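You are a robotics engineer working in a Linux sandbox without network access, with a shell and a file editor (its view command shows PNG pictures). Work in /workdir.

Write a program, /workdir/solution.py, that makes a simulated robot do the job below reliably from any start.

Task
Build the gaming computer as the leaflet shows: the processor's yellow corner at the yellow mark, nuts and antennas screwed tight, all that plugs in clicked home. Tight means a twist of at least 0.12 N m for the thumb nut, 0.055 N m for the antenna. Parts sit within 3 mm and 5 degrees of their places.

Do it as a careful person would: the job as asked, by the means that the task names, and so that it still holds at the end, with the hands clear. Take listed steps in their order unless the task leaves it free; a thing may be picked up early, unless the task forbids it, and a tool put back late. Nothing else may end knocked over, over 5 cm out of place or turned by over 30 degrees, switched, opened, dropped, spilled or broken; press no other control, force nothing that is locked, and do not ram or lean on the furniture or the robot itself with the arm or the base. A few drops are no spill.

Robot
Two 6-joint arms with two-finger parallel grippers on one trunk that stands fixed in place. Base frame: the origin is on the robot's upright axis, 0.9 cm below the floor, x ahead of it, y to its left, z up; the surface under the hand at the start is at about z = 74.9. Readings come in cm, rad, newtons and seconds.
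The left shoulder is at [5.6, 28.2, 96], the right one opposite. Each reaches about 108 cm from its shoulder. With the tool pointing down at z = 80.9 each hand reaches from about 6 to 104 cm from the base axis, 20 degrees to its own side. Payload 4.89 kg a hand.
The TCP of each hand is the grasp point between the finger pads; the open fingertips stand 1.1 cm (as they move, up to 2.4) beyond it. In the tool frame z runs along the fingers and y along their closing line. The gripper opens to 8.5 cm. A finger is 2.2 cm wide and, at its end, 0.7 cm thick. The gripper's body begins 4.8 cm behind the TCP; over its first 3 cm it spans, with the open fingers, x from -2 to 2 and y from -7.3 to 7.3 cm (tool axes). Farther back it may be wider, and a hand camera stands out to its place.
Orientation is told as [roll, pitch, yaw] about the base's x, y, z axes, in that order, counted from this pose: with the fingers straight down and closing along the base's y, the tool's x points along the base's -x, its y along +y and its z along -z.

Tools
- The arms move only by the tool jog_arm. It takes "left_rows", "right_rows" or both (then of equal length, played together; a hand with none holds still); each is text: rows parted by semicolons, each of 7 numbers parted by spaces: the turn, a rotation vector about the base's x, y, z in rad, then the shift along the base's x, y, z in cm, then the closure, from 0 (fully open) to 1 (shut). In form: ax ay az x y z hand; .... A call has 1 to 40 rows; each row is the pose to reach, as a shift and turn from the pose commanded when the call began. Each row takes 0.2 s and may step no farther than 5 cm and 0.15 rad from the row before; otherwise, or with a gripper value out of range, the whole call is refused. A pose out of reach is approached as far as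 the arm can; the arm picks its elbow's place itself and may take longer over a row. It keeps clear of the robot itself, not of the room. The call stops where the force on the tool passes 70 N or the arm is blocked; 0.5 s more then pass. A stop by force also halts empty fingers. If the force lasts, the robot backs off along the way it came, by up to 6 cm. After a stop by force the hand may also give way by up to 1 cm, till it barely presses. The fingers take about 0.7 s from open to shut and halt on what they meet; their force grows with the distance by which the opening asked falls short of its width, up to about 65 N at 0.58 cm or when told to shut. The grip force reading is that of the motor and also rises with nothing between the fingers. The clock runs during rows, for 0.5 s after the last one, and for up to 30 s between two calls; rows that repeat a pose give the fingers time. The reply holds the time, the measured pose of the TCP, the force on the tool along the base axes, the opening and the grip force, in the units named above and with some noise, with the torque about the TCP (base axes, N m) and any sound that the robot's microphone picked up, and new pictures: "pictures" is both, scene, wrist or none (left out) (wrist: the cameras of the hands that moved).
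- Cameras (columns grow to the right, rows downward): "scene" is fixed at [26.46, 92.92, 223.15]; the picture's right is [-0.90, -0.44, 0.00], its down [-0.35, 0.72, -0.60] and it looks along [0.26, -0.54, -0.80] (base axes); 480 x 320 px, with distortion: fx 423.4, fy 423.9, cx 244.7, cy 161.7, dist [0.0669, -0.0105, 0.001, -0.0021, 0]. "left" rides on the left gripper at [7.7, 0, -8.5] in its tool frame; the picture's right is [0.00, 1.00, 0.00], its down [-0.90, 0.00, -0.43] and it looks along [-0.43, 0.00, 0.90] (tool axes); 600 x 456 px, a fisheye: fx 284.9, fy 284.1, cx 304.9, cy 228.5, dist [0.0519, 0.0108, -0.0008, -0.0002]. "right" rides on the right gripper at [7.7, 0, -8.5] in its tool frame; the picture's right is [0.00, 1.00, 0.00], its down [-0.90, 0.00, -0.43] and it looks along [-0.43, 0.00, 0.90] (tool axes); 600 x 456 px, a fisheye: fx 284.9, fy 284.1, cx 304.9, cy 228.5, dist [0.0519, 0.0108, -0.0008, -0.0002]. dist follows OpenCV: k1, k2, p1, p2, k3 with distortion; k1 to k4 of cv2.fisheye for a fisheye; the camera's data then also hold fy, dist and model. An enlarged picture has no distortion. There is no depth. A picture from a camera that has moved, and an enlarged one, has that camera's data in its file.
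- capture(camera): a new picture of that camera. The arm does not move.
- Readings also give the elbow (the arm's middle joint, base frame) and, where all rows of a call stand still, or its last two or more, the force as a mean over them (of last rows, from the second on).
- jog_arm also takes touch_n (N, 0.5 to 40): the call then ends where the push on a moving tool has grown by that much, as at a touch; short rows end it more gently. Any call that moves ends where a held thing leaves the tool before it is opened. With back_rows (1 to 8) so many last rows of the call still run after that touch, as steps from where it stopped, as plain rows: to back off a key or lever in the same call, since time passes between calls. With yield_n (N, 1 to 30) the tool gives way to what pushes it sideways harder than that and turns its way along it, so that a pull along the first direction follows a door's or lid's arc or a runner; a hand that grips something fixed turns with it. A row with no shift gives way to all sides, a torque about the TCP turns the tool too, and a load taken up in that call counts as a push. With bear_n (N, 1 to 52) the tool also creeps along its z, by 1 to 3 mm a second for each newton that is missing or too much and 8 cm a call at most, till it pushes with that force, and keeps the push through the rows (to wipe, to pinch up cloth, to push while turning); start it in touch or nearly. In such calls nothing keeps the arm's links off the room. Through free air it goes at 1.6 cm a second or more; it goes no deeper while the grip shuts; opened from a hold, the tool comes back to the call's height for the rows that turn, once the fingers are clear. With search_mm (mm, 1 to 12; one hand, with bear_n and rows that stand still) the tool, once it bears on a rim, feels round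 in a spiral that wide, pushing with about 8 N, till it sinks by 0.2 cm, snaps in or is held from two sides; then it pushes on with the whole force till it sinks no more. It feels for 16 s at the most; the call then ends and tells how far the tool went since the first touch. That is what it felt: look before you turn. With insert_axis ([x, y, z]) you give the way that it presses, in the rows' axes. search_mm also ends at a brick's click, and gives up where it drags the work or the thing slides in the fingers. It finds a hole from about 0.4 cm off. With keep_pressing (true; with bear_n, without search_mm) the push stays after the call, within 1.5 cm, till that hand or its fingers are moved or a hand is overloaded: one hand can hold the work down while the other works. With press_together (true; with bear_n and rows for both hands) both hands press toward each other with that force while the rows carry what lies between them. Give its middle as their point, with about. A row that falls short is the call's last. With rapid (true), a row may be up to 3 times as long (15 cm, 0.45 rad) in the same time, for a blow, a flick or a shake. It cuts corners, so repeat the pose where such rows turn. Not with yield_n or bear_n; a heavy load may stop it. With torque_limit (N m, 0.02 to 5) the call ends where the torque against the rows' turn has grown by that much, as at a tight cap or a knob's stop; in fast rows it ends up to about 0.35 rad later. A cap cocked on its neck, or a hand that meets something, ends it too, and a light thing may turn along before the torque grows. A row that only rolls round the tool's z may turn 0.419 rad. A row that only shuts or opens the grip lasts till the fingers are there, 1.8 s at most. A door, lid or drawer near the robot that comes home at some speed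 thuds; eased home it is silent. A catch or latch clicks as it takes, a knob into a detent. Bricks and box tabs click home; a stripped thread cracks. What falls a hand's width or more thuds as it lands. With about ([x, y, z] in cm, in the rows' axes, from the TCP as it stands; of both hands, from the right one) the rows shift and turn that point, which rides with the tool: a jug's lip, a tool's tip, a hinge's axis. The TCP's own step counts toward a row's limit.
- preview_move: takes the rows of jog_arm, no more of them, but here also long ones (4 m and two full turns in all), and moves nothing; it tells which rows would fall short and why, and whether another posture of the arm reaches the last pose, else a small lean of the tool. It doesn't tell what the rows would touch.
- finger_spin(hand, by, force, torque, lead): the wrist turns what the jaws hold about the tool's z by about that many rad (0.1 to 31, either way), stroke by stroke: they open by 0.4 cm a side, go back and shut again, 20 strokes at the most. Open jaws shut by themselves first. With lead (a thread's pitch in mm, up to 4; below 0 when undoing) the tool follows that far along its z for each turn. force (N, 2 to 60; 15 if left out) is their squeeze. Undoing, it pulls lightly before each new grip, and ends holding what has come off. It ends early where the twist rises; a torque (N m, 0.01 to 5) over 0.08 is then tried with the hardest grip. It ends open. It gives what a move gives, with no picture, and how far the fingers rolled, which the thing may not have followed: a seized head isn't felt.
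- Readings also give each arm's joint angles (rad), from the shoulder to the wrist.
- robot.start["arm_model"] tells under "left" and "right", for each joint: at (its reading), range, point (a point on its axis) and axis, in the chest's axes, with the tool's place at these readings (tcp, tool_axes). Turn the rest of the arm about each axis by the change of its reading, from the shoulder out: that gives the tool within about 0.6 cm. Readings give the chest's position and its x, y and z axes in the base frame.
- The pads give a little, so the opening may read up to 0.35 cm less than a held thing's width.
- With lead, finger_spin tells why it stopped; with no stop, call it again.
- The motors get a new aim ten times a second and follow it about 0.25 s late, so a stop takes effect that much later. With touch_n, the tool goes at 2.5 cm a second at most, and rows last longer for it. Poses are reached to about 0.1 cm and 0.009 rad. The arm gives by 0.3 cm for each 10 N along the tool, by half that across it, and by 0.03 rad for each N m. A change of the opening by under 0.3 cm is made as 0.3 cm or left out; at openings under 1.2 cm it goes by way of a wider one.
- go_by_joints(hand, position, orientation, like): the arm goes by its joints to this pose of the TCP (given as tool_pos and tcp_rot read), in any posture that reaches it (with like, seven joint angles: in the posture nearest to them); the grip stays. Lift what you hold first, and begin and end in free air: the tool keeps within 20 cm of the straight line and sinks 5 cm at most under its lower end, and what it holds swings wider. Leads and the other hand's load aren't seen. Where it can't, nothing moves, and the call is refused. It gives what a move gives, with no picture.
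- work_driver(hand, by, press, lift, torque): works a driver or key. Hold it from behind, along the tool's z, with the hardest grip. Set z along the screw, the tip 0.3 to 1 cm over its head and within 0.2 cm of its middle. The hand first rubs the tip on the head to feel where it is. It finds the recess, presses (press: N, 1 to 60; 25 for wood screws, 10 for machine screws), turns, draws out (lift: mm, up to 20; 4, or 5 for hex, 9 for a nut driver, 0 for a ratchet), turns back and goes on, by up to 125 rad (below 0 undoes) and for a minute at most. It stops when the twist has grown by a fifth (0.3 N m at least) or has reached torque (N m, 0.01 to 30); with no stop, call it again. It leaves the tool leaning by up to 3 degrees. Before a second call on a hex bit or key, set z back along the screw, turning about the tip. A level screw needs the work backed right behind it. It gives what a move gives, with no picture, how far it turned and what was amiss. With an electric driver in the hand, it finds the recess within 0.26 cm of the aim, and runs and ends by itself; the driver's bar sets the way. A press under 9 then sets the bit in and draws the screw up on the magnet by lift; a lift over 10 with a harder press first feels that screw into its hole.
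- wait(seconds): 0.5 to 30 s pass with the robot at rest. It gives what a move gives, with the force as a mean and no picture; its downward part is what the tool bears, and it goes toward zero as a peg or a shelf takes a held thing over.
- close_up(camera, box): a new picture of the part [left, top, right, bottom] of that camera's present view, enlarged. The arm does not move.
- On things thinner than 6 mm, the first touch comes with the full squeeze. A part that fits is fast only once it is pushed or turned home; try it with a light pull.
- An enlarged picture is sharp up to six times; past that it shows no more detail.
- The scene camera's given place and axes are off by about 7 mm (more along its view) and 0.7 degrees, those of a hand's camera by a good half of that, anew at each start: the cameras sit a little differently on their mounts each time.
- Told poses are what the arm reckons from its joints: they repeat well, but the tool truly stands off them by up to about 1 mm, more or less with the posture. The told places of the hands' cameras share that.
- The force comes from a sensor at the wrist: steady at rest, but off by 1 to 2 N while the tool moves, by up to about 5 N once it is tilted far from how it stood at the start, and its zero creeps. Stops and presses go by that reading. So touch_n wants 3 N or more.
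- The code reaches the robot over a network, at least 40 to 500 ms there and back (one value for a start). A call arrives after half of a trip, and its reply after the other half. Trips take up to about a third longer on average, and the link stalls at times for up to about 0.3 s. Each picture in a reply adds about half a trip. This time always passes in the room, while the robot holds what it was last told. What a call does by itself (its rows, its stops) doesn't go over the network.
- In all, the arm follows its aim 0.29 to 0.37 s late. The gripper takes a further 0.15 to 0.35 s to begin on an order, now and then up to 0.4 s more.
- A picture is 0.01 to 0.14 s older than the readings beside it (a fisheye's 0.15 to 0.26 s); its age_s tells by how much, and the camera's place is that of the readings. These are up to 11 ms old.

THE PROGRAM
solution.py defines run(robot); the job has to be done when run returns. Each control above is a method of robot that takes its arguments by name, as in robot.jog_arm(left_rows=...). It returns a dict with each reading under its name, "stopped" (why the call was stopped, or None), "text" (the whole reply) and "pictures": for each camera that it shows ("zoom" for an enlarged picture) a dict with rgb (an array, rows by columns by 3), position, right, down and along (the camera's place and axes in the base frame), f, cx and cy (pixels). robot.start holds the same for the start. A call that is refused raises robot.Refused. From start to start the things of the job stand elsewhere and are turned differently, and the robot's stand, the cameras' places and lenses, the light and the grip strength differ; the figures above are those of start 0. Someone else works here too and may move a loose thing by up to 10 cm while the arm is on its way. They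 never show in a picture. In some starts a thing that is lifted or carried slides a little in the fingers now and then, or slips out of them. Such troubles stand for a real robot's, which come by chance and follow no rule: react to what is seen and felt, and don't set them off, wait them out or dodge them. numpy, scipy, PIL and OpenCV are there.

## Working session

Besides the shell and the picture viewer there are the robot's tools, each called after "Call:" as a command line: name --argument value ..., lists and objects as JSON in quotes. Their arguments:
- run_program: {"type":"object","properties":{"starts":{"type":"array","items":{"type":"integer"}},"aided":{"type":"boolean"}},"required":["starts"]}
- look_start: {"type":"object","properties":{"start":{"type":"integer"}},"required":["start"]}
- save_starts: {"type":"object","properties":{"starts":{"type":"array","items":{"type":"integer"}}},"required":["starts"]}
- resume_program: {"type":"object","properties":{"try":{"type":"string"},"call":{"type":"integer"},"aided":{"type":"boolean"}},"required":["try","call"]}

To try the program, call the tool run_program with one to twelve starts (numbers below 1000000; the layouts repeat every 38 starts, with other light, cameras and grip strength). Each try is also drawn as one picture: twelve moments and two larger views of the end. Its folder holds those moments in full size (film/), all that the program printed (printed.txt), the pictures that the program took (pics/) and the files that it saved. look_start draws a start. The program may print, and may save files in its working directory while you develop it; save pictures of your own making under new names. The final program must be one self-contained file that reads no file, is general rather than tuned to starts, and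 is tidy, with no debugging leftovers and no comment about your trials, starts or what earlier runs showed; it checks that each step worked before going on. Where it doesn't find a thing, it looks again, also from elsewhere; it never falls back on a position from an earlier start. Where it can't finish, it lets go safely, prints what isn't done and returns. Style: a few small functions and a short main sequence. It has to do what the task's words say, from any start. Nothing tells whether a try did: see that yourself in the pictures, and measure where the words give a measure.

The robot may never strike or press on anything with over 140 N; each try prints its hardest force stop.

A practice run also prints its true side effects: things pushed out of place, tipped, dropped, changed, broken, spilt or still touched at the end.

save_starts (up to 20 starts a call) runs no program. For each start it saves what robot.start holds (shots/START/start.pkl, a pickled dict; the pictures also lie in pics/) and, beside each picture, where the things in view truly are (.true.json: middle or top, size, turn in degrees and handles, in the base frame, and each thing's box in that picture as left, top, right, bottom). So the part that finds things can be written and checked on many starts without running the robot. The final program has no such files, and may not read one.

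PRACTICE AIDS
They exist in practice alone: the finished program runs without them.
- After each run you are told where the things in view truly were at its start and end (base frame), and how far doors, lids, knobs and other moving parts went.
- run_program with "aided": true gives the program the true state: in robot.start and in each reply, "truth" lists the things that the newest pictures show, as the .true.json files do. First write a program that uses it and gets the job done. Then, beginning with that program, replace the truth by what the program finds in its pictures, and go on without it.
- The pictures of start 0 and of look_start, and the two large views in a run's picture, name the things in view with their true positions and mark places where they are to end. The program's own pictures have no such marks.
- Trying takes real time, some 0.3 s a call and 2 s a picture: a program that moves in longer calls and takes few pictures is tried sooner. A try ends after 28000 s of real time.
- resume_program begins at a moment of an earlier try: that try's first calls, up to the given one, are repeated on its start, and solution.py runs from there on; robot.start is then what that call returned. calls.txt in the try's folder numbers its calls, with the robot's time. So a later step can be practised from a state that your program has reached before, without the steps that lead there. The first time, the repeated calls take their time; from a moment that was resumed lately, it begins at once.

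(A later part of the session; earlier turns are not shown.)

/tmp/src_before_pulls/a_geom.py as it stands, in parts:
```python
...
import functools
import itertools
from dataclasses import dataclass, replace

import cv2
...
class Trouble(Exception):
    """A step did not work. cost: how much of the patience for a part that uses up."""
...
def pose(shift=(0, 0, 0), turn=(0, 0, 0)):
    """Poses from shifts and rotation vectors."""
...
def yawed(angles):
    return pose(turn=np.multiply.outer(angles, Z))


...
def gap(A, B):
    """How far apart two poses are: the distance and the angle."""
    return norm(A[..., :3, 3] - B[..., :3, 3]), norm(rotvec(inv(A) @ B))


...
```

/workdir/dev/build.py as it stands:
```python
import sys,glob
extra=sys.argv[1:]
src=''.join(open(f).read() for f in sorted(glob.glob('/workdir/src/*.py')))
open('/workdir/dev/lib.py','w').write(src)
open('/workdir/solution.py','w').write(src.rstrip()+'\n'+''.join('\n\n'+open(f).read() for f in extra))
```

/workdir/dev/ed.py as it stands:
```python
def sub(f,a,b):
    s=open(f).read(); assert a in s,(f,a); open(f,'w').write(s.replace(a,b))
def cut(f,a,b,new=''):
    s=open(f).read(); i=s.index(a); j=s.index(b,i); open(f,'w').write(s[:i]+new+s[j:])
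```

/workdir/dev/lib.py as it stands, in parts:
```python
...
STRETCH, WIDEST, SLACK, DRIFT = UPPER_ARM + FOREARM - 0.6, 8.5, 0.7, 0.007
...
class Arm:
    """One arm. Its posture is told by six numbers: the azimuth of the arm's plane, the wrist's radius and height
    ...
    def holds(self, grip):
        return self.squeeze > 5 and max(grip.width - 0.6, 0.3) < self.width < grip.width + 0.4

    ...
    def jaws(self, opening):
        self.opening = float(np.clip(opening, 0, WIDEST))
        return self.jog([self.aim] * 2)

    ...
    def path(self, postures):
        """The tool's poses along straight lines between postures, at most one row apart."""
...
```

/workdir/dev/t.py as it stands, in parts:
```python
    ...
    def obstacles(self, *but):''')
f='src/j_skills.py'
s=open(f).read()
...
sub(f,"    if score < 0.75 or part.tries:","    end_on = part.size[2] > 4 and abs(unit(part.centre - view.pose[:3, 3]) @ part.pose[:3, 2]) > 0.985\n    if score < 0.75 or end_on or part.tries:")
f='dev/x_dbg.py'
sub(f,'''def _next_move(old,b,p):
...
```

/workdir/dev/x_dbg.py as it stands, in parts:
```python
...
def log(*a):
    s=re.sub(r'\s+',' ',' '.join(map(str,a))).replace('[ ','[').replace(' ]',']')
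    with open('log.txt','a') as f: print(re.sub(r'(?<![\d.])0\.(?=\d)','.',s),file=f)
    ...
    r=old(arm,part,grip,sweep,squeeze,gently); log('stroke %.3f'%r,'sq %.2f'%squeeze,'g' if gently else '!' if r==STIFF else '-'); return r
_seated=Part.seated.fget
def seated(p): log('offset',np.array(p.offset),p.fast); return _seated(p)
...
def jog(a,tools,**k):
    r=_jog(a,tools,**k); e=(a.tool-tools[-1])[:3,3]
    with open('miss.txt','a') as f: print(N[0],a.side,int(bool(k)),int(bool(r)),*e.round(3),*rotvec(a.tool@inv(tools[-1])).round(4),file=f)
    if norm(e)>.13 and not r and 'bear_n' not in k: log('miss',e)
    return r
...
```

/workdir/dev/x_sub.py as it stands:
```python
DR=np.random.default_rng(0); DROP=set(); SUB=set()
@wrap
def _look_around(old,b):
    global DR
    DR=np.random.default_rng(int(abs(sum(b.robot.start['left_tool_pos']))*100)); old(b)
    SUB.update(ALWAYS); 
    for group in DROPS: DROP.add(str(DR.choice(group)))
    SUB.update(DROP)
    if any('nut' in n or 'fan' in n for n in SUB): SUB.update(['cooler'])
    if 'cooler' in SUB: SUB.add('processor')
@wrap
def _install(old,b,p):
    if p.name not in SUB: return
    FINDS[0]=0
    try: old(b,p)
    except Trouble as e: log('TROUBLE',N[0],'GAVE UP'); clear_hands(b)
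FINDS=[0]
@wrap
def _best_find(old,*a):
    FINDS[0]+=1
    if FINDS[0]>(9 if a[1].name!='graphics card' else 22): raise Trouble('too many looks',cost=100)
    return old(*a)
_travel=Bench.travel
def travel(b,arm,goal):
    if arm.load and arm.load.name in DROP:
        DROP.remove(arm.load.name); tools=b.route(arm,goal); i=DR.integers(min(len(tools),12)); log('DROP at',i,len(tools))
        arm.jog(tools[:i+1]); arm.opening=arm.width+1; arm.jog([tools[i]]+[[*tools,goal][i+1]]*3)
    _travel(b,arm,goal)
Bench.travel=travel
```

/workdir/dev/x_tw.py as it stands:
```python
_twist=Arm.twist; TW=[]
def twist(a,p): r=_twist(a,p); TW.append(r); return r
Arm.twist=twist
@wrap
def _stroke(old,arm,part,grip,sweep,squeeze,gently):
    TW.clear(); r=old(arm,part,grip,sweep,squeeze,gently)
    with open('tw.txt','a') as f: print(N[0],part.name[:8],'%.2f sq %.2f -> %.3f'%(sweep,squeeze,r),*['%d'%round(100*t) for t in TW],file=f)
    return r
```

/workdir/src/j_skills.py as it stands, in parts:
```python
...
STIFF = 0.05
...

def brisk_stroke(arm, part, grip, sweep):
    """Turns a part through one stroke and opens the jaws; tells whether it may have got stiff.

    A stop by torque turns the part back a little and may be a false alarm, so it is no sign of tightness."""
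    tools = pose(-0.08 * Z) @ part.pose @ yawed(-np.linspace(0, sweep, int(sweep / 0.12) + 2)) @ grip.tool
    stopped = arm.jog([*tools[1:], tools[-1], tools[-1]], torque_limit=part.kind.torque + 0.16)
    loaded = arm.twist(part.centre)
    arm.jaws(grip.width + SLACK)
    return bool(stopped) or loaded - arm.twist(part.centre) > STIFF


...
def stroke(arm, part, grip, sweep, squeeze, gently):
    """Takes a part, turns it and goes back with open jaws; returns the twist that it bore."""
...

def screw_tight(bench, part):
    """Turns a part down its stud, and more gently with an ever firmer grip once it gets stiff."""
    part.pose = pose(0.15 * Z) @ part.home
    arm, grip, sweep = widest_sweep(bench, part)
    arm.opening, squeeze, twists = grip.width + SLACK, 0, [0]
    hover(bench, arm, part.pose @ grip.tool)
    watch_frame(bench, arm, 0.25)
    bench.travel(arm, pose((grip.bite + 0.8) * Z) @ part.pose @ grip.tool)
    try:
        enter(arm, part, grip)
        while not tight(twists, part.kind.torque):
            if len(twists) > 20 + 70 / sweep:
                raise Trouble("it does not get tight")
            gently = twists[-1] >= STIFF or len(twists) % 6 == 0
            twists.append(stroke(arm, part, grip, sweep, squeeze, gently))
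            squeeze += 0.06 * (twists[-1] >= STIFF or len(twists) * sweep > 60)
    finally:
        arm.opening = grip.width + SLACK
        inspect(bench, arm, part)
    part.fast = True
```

```bash
cd /workdir; V=1 python dev/brief.py runs/038_* | grep -E '^##|^nut|^anten' | sed -E 's/ p[0-9]+ h[-0-9.]+//g' | cut -c1-520; grep -c leant runs/038_*/log.txt | grep -v ':0'; grep "first th" runs/038_start119/tw.txt | awk 'NF>12' | sed -n '5,30p' | cut -d' ' -f4-; grep "second t" runs/038_start119/tw.txt | awk 'NF>12' | sed -n '5,25p' | cut -d' ' -f4-
```

```text
## runs/038_start119
nut 74: L-mount-.92 o[.08 .33 0.] 0 0 0 0 0 3g 0 0 0 0 0 2g 0 5! 0g 0 5! 0g 0 0 0 5! 1g 1g 5! 3g 0 0 0 5g 8g 10g 10g 15g 18g 15g 17g 8g 8g 2g 5! 0g 0 0 0 0 0 4g 0 0 0 0 0 4g 0 0 0 0 0 14g 12g 14g 12g 17g o[.02 -.05 0.] **832not get tight; S75 S106 o[.1 -.05 .01] 0 0 0 0 0 13g 8g 11g 12g 7g 7g 12g 9g 14g 14g 7g 6g 8g 9g 9g 11g 9g 13g 15g 13g 4g 0 0 0 14g 7g 10g 5g 14g 7g 7g 13g 10g 10g 10g 10g 13g 12g 11g 12g 14g 12g 13g 13g 16g 13g 11g 10g 13g 14g 14g o[.02 -.05 .01] **1943not get it; S80 S84 o[.14 -.08 .01] 5! 14g
nut 2166: L-mount-1. o[.04 .26 0.] 0 0 0 0 0 0g 0 0 0 0 5! 6g 8g 9g 12g 11g 11g 8g 3g 5! 5g 3g 5! 8g 12g 15g 17g 16g 12g 9g 5g 4g 5! 4g 5! 15g 16g 16g 18g 17g o[.02 -.02 .01] **2829not get tight; S70 S110 o[.12 .05 0.] 0 0 0 0 0 13g 13g 14g 15g 13g 12g 15g 15g 16g 17g o[.03 0. .01]
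anten 3432: L-mount-.87 o[.12 .14 .01] 5! 3g 0 0 0 **TracebackRuntimeError: clock cap; 5499s
## runs/038_start190
nut 73: L-mount-1. o[.08 .32 0.] 0 0 0 0 0 0g 0 0 0 0 0 0g 0 0 5! 2g 5! 1g 5! 8g 16g 18g 17g 12g 10g 9g 8g 6g 5g 9g 5g -1g 5! 11g 6g 0g 5! 20g 2g 5! o[.04 .01 0.] **661not get tight; S71 S123 o[.04 -.1 .01] 5! 7g 6g 7g 9g 15g 21g -1g 5! 9g 19g -1g 5! 17g 19g 20g 0g 22g 6g 19g 20g 20g o[.05 -.07 .01]
nut 1110: L-mount-1. o[.07 .32 .01] 0 0 0 0 0 0g 0 0 0 0 0 0g 5! 6g 11g 6g 4g 3g 5! 9g 13g 14g 17g 11g 3g 0 5! 4g 5! 1g 5! 15g 15g 18g 20g 22g o[.02 .03 0.]
anten 2010: L-mount-1. o[.13 -.02 .02] 0 0 0 0 5! 8g 10g 8g 10g 10g 15g 10g 10g 8g 13g o[.04 .03 0.]
anten 2283: L-mount-1. A(.77 .84) o[.07 .4 .04] 0 0 0 0 0 9g 10g 10g 10g 8g 11g 15g 11g 9g 9g o[.02 .05 0.] 4155s
## runs/038_start191
nut 72: L-mount-1. A(.82 .46) o[.07 .33 0.] 0 0 0 0 0 0g 0 0 0 0 0 0g 0 0 0 5! 22g 24g o[.02 .01 0.]
nut 251: L-mount-.99 o[.05 .35 0.] 0 0 0 0 0 0g 0 0 0 0 0 1g 0 0 5! 22g 23g o[.01 .01 0.]
anten 764: L-mount-1. o[.04 .23 0.] 0 0 0 0 0 0g 0 5! 24g 25g o[.1 .21 .03]
anten 891: L-mount-1. A(.89 .92) o[.07 .39 .03] 0 0 0 0 0 0g 0 5! 26g 22g o[.03 .03 0.] 2413s
## runs/038_start192
nut 74: L-mount-.99 o[.04 .25 0.] 0 0 0 0 0 0g 0 0 0 0 5! 10g 19g 21g 10g 25g 29g o[.02 -.04 0.]
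nut 302: L-mount-.99 o[.05 .25 0.] 0 0 0 0 0 0g 0 0 0 5! 15g 25g 11g 22g 25g o[.03 0. 0.]
anten 825: L-mount-.99 o[.1 .08 .01] 0 0 0 0 0 0g 5! 10g 12g 17g 17g o[.03 .06 0.]
anten 993: L-mount-.92 o[.09 .1 .01] 0 0 0 0 0 0g 5! 10g 13g 13g 19g 18g o[.04 .07 0.] 2400s
## runs/038_start193
nut 74: L-mount-1. A(.80 .28) o[.07 .36 0.] 0 0 0 0 0 0g 0 0 0 0 0 1g 0 0 0 5! 23g 24g o[.03 .06 0.]
nut 254: L-mount-1. o[.07 .33 0.] 0 0 0 0 0 1g 0 0 0 0 0 2g 0 0 5! 20g 25g o[.03 .06 0.]
anten 734: L-mount-1. A(.83 .78) o[.04 .16 .01] 0 0 0 0 0 12g 25g 25g o[.03 .1 0.]
anten 857: L-mount-1. A(.91 .93) o[.02 .24 .01] 0 0 0 0 0 10g 23g 26g o[.03 .05 0.] 1989s
## runs/038_start194
nut 73: L-mount-1. o[.06 .34 0.] 0 0 0 0 0 0g 0 0 0 0 0 0g 0 0 0 0 0 11g 6g 8g 16g 21g 19g 10g 11g 14g 33g o[.03 .04 0.]
nut 430: L-mount-1. o[.05 .32 0.] 0 0 0 0 0 0g 0 0 0 0 0 0g 0 5! 14g 3g 5! 15g 20g 11g 16g 19g 24g 26g o[.03 .04 .01]
anten 1148: L-mount-1. o[.11 .1 .02] 0 0 0 0 0 1g 0 5! 9g 11g 14g 14g o[.12 .25 .03]
anten 1319: L-mount-1. o[.04 .2 .01] 0 0 0 0 0 0g 5! 9g 10g 15g 12g 15g 15g o[.03 .08 .01] 3389s
## runs/038_start197
nut 73: L-mount-1. o[.07 .35 0.] 0 0 0 0 0 0g 0 0 0 0 0 0g 0 5! 21g 27g o[.04 -.06 0.]
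nut 241: L-mount-1. o[.07 .32 0.] 0 0 0 0 0 0g 0 0 0 0 0 3g 5! 19g 19g 24g 24g o[.04 -.01 0.]
anten 832: L-mount-1. o[.04 .19 .01] 0 0 0 0 5! 27g 24g o[.14 .26 .03]
anten 929: L-mount-1. o[0. .23 .01] 0 0 0 0 5! 27g 24g o[.14 .27 .03] 2152s
## runs/038_start199
nut 125: L-mount-1. o[.03 .24 0.] 0 0 0 0 0 0g 0 0 0 0 5! 3g 5! 13g 16g 23g 17g 16g 17g 28g o[.02 -.03 0.]
nut 399: L-mount-1. o[.03 .23 0.] 0 0 0 0 0 0g 0 0 0 5! 11g 16g 13g 1g 5! 20g 20g o[.02 -.06 .01]
anten 962: L-mount-1. o[.07 .12 .01] 0 0 0 0 0 15g 16g o[.01 .08 .01]
anten 1060: L-mount-1. A(.85 .85) o[.04 .23 .01] 0 0 0 0 5! 14g 17g o[.05 .05 0.] 2383s
## runs/038_start200
nut 74: L-mount-1. o[.05 .33 0.] 0 0 0 0 0 1g 0 0 0 0 0 0g 0 0 5! 4g 5! 15g 22g 24g o[.03 -.04 .01]
nut 294: L-mount-1. o[.04 .33 0.] 0 0 0 0 0 0g 0 0 0 0 0 0g 0 5! 15g 22g 22g o[.01 .03 0.]
anten 879: L-mount-1. o[.02 .18 0.] 0 0 0 0 0 7g 15g 16g o[.13 .27 .03]
anten 998: L-mount-1. o[.11 .38 .04] 0 0 0 0 0 7g 13g 14g o[.02 .11 0.] 2779s
## runs/038_start201
nut 95: L-mount-1. o[.05 .33 0.] 0 0 0 0 0 1g 0 0 0 0 0 1g 0 5! 7g 15g 22g 22g o[.02 .08 0.]
nut 308: L-mount-1. o[.06 .29 0.] 0 0 0 0 0 0g 0 0 0 0 0 3g 5! 15g 23g 26g o[.03 .05 0.]
anten 796: L-mount-1. o[.1 .08 .02] 0 0 0 0 0 7g 17g 16g o[.02 .08 0.]
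anten 916: L-mount-1. A(.75 .78) o[.06 .12 .01] 0 0 0 0 0 6g 13g 13g 19g o[.03 .1 0.] 2334s
## runs/038_start202
nut 73: L-mount-1. o[.06 .36 0.] 0 0 0 0 0 0g 0 0 0 0 0 0g 0 0 0 5! 13g 13g 24g 25g o[.03 -.07 .01]
nut 293: L-mount-1. o[.07 .35 0.] 0 0 0 0 0 0g 0 0 0 0 0 0g 0 0 5! 18g 25g 24g o[.04 .01 .01]
anten 847: L-mount-1. o[.02 .19 .01] 0 0 0 0 5! 22g 20g o[.15 .22 .04]
anten 944: L-mount-1. o[.01 .22 .01] 0 0 0 0 5! 19g 22g o[.04 .06 0.] 2202s
## runs/038_start206
nut 94: L-mount-1. o[.07 .32 0.] 0 0 0 0 0 1g 0 0 0 0 0 2g 0 0 5! 20g 29g o[.01 .02 0.]
nut 266: L-mount-1. o[.05 .31 0.] 0 0 0 0 0 2g 0 0 0 0 0 2g 5! 20g 28g o[.01 .04 0.]
anten 736: L-mount-1. A(.92 .94) o[.09 .1 .01] 0 0 0 0 0 0g 5! 27g 26g o[.05 .08 .01]
anten 862: L-mount-1. A(.91 .97) o[.09 .07 .02] 0 0 0 0 0 0g 5! 24g 28g o[.03 .1 .01] 2096s
1.57 sq 0.18 -> 0.011 -5 -2 -7 -7 -8 -10 -5 -6 -10 -12 -3 -5 -7 -21 -14 -13 -12 -9 -9 -8
1.57 sq 0.18 -> 0.015 -5 0 2 -5 -4 -3 -11 -6 -11 -11 -9 -10 -13 -7 -10 -13 -10 -13 -11 -12
1.57 sq 0.24 -> 0.032 1 3 3 5 1 5 3 -2 -3 -7 -8 -12 -9 -10 -17 -10 -15 -9 -11 -5
1.57 sq 0.24 -> 0.055 -13 4 4 4 4 8 4 11 5 -4 -2 -7 -10 -13 -14 -8 -11 -8 -15 -8
1.57 sq 0.30 -> 0.086 -6 -1 -6 7 4 10 4 7 -7 1 1 2 -5 -8 -14 -14 -9 -16 -7 -8
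1.57 sq 0.36 -> 0.100 -4 1 -6 -8 0 10 5 5 11 -2 -5 1 -3 -2 -8 -10 -6 -16 -10 -10
1.57 sq 0.42 -> 0.108 -4 5 -7 -11 -14 4 10 7 9 0 -3 -8 0 -7 -16 -8 -14 -15 -8 -12
1.57 sq 0.48 -> 0.154 -1 -4 -9 -7 -13 -10 0 4 8 4 7 0 5 -6 -16 -12 -21 -8 -3 -16
1.57 sq 0.54 -> 0.186 -6 3 4 -8 -8 -7 -12 18 6 3 8 6 7 -1 -14 -15 -16 -13 -9 -17
1.57 sq 0.60 -> 0.153 -2 3 8 0 -5 -7 -12 -18 6 9 1 1 -2 -1 -12 -10 -11 -15 -11 -18
1.57 sq 0.66 -> 0.175 -7 14 5 8 -1 -2 -3 -16 -6 5 9 13 0 7 -13 -15 -13 -11 -16 -9
1.57 sq 0.72 -> 0.083 -5 13 7 8 9 2 -4 -1 -10 -20 -7 2 0 5 -13 -19 -10 -17 -11 -11
1.57 sq 0.78 -> 0.085 13 14 11 18 14 0 10 -5 -6 -9 -12 -7 1 11 -10 -15 -15 -9 -14 -10
1.57 sq 0.84 -> 0.025 14 16 12 12 8 12 5 -3 -2 -7 -19 -16 -12 -2 -18 -10 -14 -12 -10 -8
1.57 sq 0.96 -> 0.006 -4 10 21 13 12 9 5 4 -4 -4 -5 -12 -25 -20 -19 -17 -8 -7 -12 -11
1.57 sq 1.32 -> 0.049 -6 10 9 13 15 11 8 5 2 -3 -7 -13 -21 -25 -18 -17 -16 -15 -14 -18
1.57 sq 1.68 -> 0.045 -13 6 14 13 13 15 7 -3 5 -3 -5 -18 -18 -18 -18 -16 -16 -16 -13 -6
1.57 sq 2.04 -> 0.146 -14 -18 3 16 11 16 11 11 12 12 0 -2 -1 -9 -15 -7 -18 -9 -14 -12
1.57 sq 2.10 -> 0.125 -5 -12 -4 10 12 14 14 12 9 6 5 -5 -7 -24 -22 -12 -17 -14 -14 -13
1.57 sq 2.16 -> 0.147 -11 -11 -13 6 17 11 15 11 10 7 3 -3 -7 -9 -13 -19 -17 -15 -13 -10
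1.57 sq 2.22 -> 0.129 -12 -14 -10 6 11 16 12 10 13 2 2 -5 -6 -14 -18 -19 -8 -19 -11 -11
1.57 sq 2.28 -> 0.176 -12 -3 -8 -11 1 19 12 16 8 11 10 4 -2 0 -15 -13 -8 -12 -18 -10
1.57 sq 0.00 -> 0.136 -9 -4 -11 -16 -15 0 -1 1 -1 0 0 -7 -12 -11 -21 -19 -19 -19 -16 -19
1.57 sq 0.06 -> 0.086 -9 -9 -13 -11 -10 -6 7 4 2 1 -7 -11 -16 -12 -17 -17 -19 -16 -15 -11
1.57 sq 0.12 -> 0.111 -11 -6 -10 -20 -13 2 6 3 0 -3 -4 -12 -12 -14 -18 -15 -18 -23 -18 -19
1.57 sq 0.18 -> 0.129 -12 -8 -15 -15 -21 2 8 10 -3 -2 0 -3 -7 -14 -19 -14 -19 -17 -16 -23
3.40 sq 0.24 -> 0.120 -1 5 3 1 -1 -4 5 10 12 11 12 11 9 8 -2 0 -2 -2 -2 -1
3.40 sq 0.30 -> 0.117 -1 6 5 3 0 -2 -4 2 10 12 11 10 9 8 -1 -2 -1 -2 -2 -2
3.40 sq 0.36 -> 0.118 -1 7 7 6 5 1 0 -2 -1 9 14 13 14 16 -1 -2 -1 -1 0 -1
3.40 sq 0.42 -> 0.087 0 12 10 9 8 7 2 3 -3 -4 9 13 13 12 -1 -3 -2 -2 -2 -2
3.40 sq 0.48 -> 0.037 6 10 10 9 9 7 2 0 -2 -3 -8 5 10 14 -1 0 -1 -1 -2 -1
3.40 sq 0.60 -> 0.055 1 15 16 16 16 18 14 14 11 9 8 3 0 -3 -1 0 -1 0 -2 -1
3.40 sq 0.66 -> 0.035 -6 5 13 17 17 18 17 14 7 8 6 1 -3 -5 -1 -2 -1 -1 -1 -1
3.40 sq 0.78 -> 0.088 -4 -1 -7 6 15 15 16 13 13 14 7 9 2 -1 -1 -2 -2 0 -2 -2
3.40 sq 0.84 -> 0.125 -3 -4 -6 -7 -10 3 14 17 14 14 12 12 8 5 -2 -2 -2 -2 -1 -1
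3.40 sq 0.90 -> 0.153 -1 1 -2 -6 -8 -14 5 11 18 15 14 15 13 9 -2 -2 -1 -1 -1 -1
3.40 sq 0.96 -> 0.177 1 8 5 -1 -3 -8 -10 -7 12 19 18 18 15 14 -2 -1 -3 -2 -1 -1
3.40 sq 1.02 -> 0.165 0 18 12 12 9 5 2 -3 -4 12 21 21 19 20 -3 -1 -3 0 -2 -1
3.40 sq 1.08 -> 0.125 -1 18 15 14 12 11 6 3 -1 -5 9 20 22 22 -2 -3 -1 -2 0 0
3.40 sq 1.14 -> 0.092 1 18 19 15 12 13 9 6 2 -2 -6 9 20 26 -2 -1 -1 0 -1 -1
3.40 sq 1.20 -> 0.058 3 22 20 18 16 17 13 9 7 3 -1 -7 8 18 -2 -1 0 -2 -1 -1
3.40 sq 1.26 -> 0.040 4 23 22 19 19 17 11 14 9 6 2 -1 -5 8 -1 -1 -1 -1 -1 0
3.40 sq 1.38 -> 0.042 -2 18 25 22 26 18 15 14 11 9 5 3 -1 -8 -1 -1 -1 -1 -2 0
3.40 sq 1.50 -> 0.150 -5 8 21 30 16 23 12 21 21 18 15 12 10 8 0 -1 -2 0 -2 -1
3.40 sq 1.56 -> 0.164 -4 -6 10 27 14 26 14 23 21 19 17 14 12 10 1 -2 -1 -1 -1 -1
3.40 sq 1.62 -> 0.169 -5 -4 -4 10 22 25 12 23 13 20 19 19 13 13 0 1 -2 -1 -1 -1
3.40 sq 1.68 -> 0.181 -5 3 -2 -1 12 23 13 22 20 19 17 16 15 12 -1 -1 -2 -2 -2 -2
```

```bash
cd /workdir; grep -E "first an|second a" runs/038_start190/tw.txt | awk 'NF>12' | cut -d' ' -f4- | head -12; python - <<'EOF'
import glob,numpy as np,statistics
for f in sorted(glob.glob('/workdir/runs/03[78]_*/tw.txt')):
    last=None; out=[]
    for l in open(f):
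        w=l.split(); name=w[1][0]+w[2][0]; s=np.array(w[8:],float)/100
        if name!=last: tw=[0]; done=False; out.append('| '+name); last=name
        if done: continue
        if len(s)>12:
            v=np.convolve(s[1:14]-s[14:].mean(),np.ones(3)/3,'valid').max(); out.append('%d'%round(100*v))
        else: v=float(w[7])
        tw.append(v); T=.12 if name[1]=='t' else .055
        if any(statistics.median_low(tw[-n:])>T+.14*n**-.7 for n in range(2,len(tw)+1,2)): done=True; out.append('OK')
    print(f.split('/')[3],*out)
EOF
grep -E " w 1\.[0-9]+ [0-9]+\." runs/038_start190/log.txt | awk '{for(i=1;i<=NF;i++) if($i=="w") print int($(i+2)/5)*5}' | sort -n | uniq -c | tail -8
```

```text
3.40 sq 0.06 -> 0.084 -3 3 2 8 8 6 6 5 4 6 6 5 6 5 -3 -3 -4 -2 -3 -3
3.40 sq 0.12 -> 0.102 -4 3 5 7 8 10 8 5 3 7 11 8 7 5 -2 -4 -3 -4 -4 -3
3.40 sq 0.18 -> 0.080 -4 4 5 4 7 8 4 6 0 3 10 6 6 3 -3 -3 -3 -4 -4 -3
3.40 sq 0.24 -> 0.105 -4 1 3 8 8 9 6 4 5 5 7 7 5 7 -4 -5 -4 -5 -5 -4
3.40 sq 0.30 -> 0.100 -5 3 8 10 12 12 10 8 3 7 9 8 10 5 -3 -3 -3 -3 -3 -3
3.40 sq 0.36 -> 0.150 -6 6 9 10 10 11 13 7 9 11 14 12 12 9 -4 -3 -4 -4 -4 -4
3.40 sq 0.42 -> 0.107 -4 3 7 6 9 9 7 7 7 8 6 9 8 6 -3 -3 -4 -3 -4 -3
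3.40 sq 0.48 -> 0.102 -3 5 6 7 11 9 5 6 6 6 6 7 8 5 -3 -2 -5 -5 -3 -5
3.40 sq 0.54 -> 0.085 -5 4 6 9 8 7 8 6 3 5 5 7 4 5 -2 -5 -3 -5 -4 -3
3.40 sq 0.60 -> 0.130 -5 6 10 9 15 9 10 10 8 9 11 12 11 7 -3 -3 -4 -2 -3 -5
3.40 sq 0.00 -> 0.099 -2 1 8 9 8 7 8 3 6 8 8 7 6 1 -4 -5 -4 -3 -4 -3
3.40 sq 0.06 -> 0.104 -4 3 6 8 8 8 7 4 6 9 10 6 8 4 -3 -2 -3 -3 -3 -5
037_start157 | fa 1 8 1 10 32 30 OK | sa 6 5 33 44 OK
038_start119 | ft 7 5 8 2 6 10 15 18 18 17 21 OK | st 1 13 12 11 13 13 15 15 11 18 18 17 17 OK | fa 12
038_start190 | ft 2 1 9 10 12 18 20 18 OK | st 1 1 7 13 12 14 15 13 14 16 19 18 13 22 18 20 21 OK | fa 10 12 11 13 OK | sa 12 12 13 OK
038_start191 | ft 2 1 26 28 OK | st 2 2 26 24 OK | fa 1 28 27 OK | sa 1 32 28 OK
038_start192 | ft 0 15 21 25 OK | st 2 17 30 28 OK | fa 1 19 15 OK | sa 1 14 18 15 OK
038_start193 | ft 1 2 29 28 OK | st 2 2 23 29 OK | fa 19 29 OK | sa 17 29 OK
038_start194 | ft 1 3 13 12 16 22 24 OK | st 1 1 14 14 19 22 22 OK | fa 2 12 13 18 OK | sa 0 13 12 17 OK
038_start197 | ft 1 2 22 31 OK | st 1 4 22 24 OK | fa 33 26 OK | sa 34 34 OK
038_start199 | ft 1 10 16 17 24 24 OK | st 1 14 17 16 12 28 25 OK | fa 19 20 OK | sa 14 19 OK
038_start200 | ft 2 1 11 19 25 26 OK | st 1 1 18 24 25 OK | fa 11 17 18 OK | sa 10 16 19 OK
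038_start201 | ft 2 2 13 17 24 27 OK | st 1 4 18 26 31 OK | fa 10 19 19 OK | sa 8 18 17 OK
038_start202 | ft 2 1 14 19 28 29 OK | st 1 1 19 27 28 OK | fa 26 24 OK | sa 24 26 OK
038_start206 | ft 2 3 24 33 OK | st 3 3 23 30 OK | fa 2 28 28 OK | sa 1 26 32 OK
    381 15
    271 20
    182 25
    439 30
```

```bash
cd /workdir; python - <<'EOF'
import sys; sys.path.insert(0,'dev')
from ed import sub,cut
J='src/j_skills.py'
cut(J,'def brisk_stroke(','def screw_tight(','''def pinch(arm, grip, squeeze):
    arm.jaws(grip.width - squeeze)
    if not arm.holds(grip):
        raise Trouble("the jaws did not get it")


def brisk_stroke(arm, part, grip, sweep):
    """Turns a part through one stroke and goes back with open jaws; tells whether it may have got stiff.

    A stop by torque turns the part back a little and may be a false alarm, so it is no sign of tightness."""
    tools = part.pose @ yawed(-np.linspace(0, sweep, int(sweep / 0.12) + 2)) @ grip.tool
    pinch(arm, grip, 0.33)
    stopped = arm.jog(pose(-0.08 * Z) @ [*tools[1:], tools[-1], tools[-1]], torque_limit=part.kind.torque + 0.16)
    loaded = arm.twist(part.centre)
    arm.jaws(grip.width + SLACK)
    twist = loaded - arm.twist(part.centre)
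    arm.jog([*tools[gap(tools, arm.tool)[1].argmin()::-1], tools[0]])
    return bool(stopped) or twist > STIFF


def gentle_stroke(arm, part, grip, sweep, squeeze):
    """Turns a part step by step, with a pause whenever the twist is well over tight, and goes back with open jaws.

    Returns the most twist that it bore for three steps, less what the sensor reads there on the way back."""
    def twist_at(angle, sunk):
        arm.jog([pose(-sunk * Z) @ part.pose @ yawed(-angle) @ grip.tool] * 2)
        return arm.twist(part.centre)

    steps, angles, twists = np.arange(15), [0], [arm.twist(part.centre)]
    pinch(arm, grip, squeeze)
    for _ in steps[1:]:
        angles.append(min(angles[-1] + 0.06 * (twists[-1] - twists[0] < part.kind.torque + 0.16), sweep))
        twists.append(twist_at(angles[-1], 0.08))
    arm.jaws(grip.width + SLACK)
    idle = np.polyval(np.polyfit(steps[::-2], [twist_at(angle, 0) for angle in angles[::-2]], 2), steps)
    return np.convolve(twists - idle, np.ones(3) / 3, "valid").max()


def tight(twists, torque):
    """Whether most of the last strokes bore more than this twist; the fewer they are, the more it has to be."""
    return any(statistics.median_low(twists[-count:]) > torque + 0.14 / count ** 0.7
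               for count in range(2, len(twists) + 1, 2))


''')
sub(J,"grip.width + SLACK, 0, [0]","grip.width + SLACK, 0.33, [0]")
sub(J,'''            gently = twists[-1] >= STIFF or len(twists) % 6 == 0
            twists.append(stroke(arm, part, grip, sweep, squeeze, gently))
            squeeze += 0.06 *''','''            if twists[-1] >= STIFF or len(twists) % 6 == 0:
                twists.append(gentle_stroke(arm, part, grip, sweep, squeeze))
            else:
                twists.append(STIFF * brisk_stroke(arm, part, grip, sweep))
            squeeze += 0.08 *''')
sub(J,'''20 + 70 / sweep:
                raise Trouble("it does not get tight")''','''35 + 70 / sweep:
                raise Trouble("it does not get tight", cost=25)''')
sub('src/a_geom.py','import itertools\n','import itertools\nimport statistics\n')
cut('dev/x_dbg.py','@wrap\ndef _stroke(','_seated=','''@wrap
def _gentle_stroke(old,*a):
    r=old(*a); log('stroke %.3f'%r,'sq %.2f'%a[-1],'g'); return r
@wrap
def _brisk_stroke(old,*a):
    r=old(*a); log('stroke %.3f'%(r*STIFF),'!' if r else '-'); return r
''')
open('dev/x_tw.py','w').write('''_twist=Arm.twist; TW=[]
def twist(a,p): r=_twist(a,p); TW.append(r); return r
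Arm.twist=twist
@wrap
def _gentle_stroke(old,arm,part,grip,sweep,squeeze):
    TW.clear(); r=old(arm,part,grip,sweep,squeeze)
    with open('tw.txt','a') as f: print(N[0],part.name[:8],'%.2f sq %.2f -> %.3f'%(sweep,squeeze,r),*['%d'%round(100*t) for t in TW],file=f)
    return r
''')
EOF
sed -n 1,25p src/a_geom.py; V=1 python dev/brief.py runs/038_* | grep -E '^##|\*\*' | grep -vE '^nut|^anten' | cut -c1-420; grep -n "force on the tool passed\|70 N" runs/038_start193/log.txt | cut -c1-250
```

```text
"""Builds the gaming computer of the leaflet with two arms and their hand cameras.

Every thing is a model of boxes and rods. The hand cameras fit these models to their pictures, a planner picks
an arm and a grip that is free of collisions at both ends, and each part is checked once it is in its seat.
Lengths are in cm, angles in rad; poses are 4 x 4 matrices in the base frame.
"""
import functools
import itertools
import statistics
from dataclasses import dataclass, replace

import cv2
import numpy as np
from scipy.optimize import least_squares
from scipy.spatial import ConvexHull
from scipy.spatial.transform import Rotation

X, Y, Z = np.eye(3)
DOWN = np.diag([-1.0, 1, -1, 1])
NOTHING = np.zeros((0, 4, 3))
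RANDOM = np.random.default_rng(0)


class Trouble(Exception):
    """A step did not work. cost: how much of the patience for a part that uses up."""
## runs/038_start119
card 3274: S67 S69 o[32.44 -1.53 1.72] R-mount-.87 A(.60 .63) p6 h.77 p6 h.11 p22 h.08 p37 h-0. p1 h.07 **3310into its seat; R-mount-.87 A(.55 .54) p6 h.76 p6 h.1 p22 h.01 p37 h-.13 p1 h.01 o[.11 .09 .01] p20 p36 SNAP p1
## runs/038_start190
fan 1646: L-mount-1. **1650where it was; S94 S89 o[13.67 -5.48 .02] L-mount-1. p4 h-.02 p22 SNAP h-.14 p1 h-.14
card 1833: S56 S67 S61 S69 S68 S64 S39 o[40.42 -1.84 .28] R-mount-.87 A(.66 .58) p3 h.37 p22 h.18 p37 h.15 p1 h.23 **1888into its seat; R-mount-.87 A(.62 .62) p3 h.36 p22 h.19 p37 h.14 p1 h.23 o[.05 .2 .01] p20 p36 p52 SNAP p1
## runs/038_start191
fan 446: L-mount-1. **450where it was; S97 S112 o[25.35 -5.43 .02] L-mount-1. p5 h.02… p22 SNAP h-.11 p1 h-.11
## runs/038_start192
stick 594: R-mount-1. A(1.03 1.07) **608in the fingers; R-mount-1. A(1.14 1.13) p4 h.16 p22 SNAP h.02 p1 h.02
## runs/038_start193
## runs/038_start194
drive 1034: R-mount-.92 A(.86 1.37) **1051in the fingers; R-mount-.92 A(1.30 1.33) p5 h1.49 p22 SNAP h-.06 p1 h-.06
drive 1068: R-mount-.97 A(1.13 1.08) **1082in the fingers; R-mount-.97 A(1.28 1.19) p5 h1.28 p22 SNAP h.01 p1 h-0.
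## runs/038_start197
## runs/038_start199
proce 24: L-mount-1. THUD **33of the fingers; S82 S105 o[10.6 -1.68 3.12] L-hand_1. R-hand_0. L-mount-1. THUD **68of the fingers; S105 S123 o[10.87 -2.24 1.8] L-mount-.99 p4 h-.04 p9 h-.04 p1 h-.04 o[.03 -.04 .01]
fan 626: L-mount-1. **638in the fingers; L-mount-1. p4 h.09… p22 h.06 p37 h.04 p52 SNAP h-.08 p1 h-.07
modul 759: R-mount-.99 A(.83 .75) **773in the fingers; R-mount-.99 p5 h.76 p5 h.52 p22 SNAP h.08 p1 h.08
card 788: R-mount-1. A(.95 .73) **802in the fingers; R-mount-1. p4 h.73 p4 h.62 p22 h.53 p37 SNAP h.04 p1 h.04
## runs/038_start200
## runs/038_start201
proce 24: L-mount-1. **36of the fingers; S97 S112 o[.03 .07 0.] L-mount-.79 p3 h.01 p3 h-.02 p9 h-.03 p1 h-.02 o[.01 0. .01]
## runs/038_start202
## runs/038_start206
coole 48: L-mount-1. **57of the fingers; S89 S97 o[16.17 -1.94 .27] L-mount-1. **77in the fingers; L-mount-1. p3 h1.39 p3 h-.04 p9 h-.03 p1 h-.03 o[.03 .02 .01]
713:592 1216s r 6 bear_n=37 [81.49 -7.07 80.21] F [.6 .9 2.1] Mz .03 w 5.31 70.3 row 3 (right hand): the force on the tool passed its limit at 70 N (the readings are from after the stop) {'heard': 'snap'}
```

```bash
cd /workdir; cat > dev/x_cfg.py <<'EOF'
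ALWAYS=['first thumb nut','second thumb nut','first antenna','second antenna']
DROPS=[]
CAP=3000
EOF
python dev/build.py dev/x_dbg.py dev/x_tw.py dev/x_cfg.py dev/x_sub.py; python -c "
import numpy as np,solution as s
print((s.pose(-0.08*s.Z)@[np.eye(4),np.eye(4)]).shape)"
```

```text
(2, 4, 4)
```

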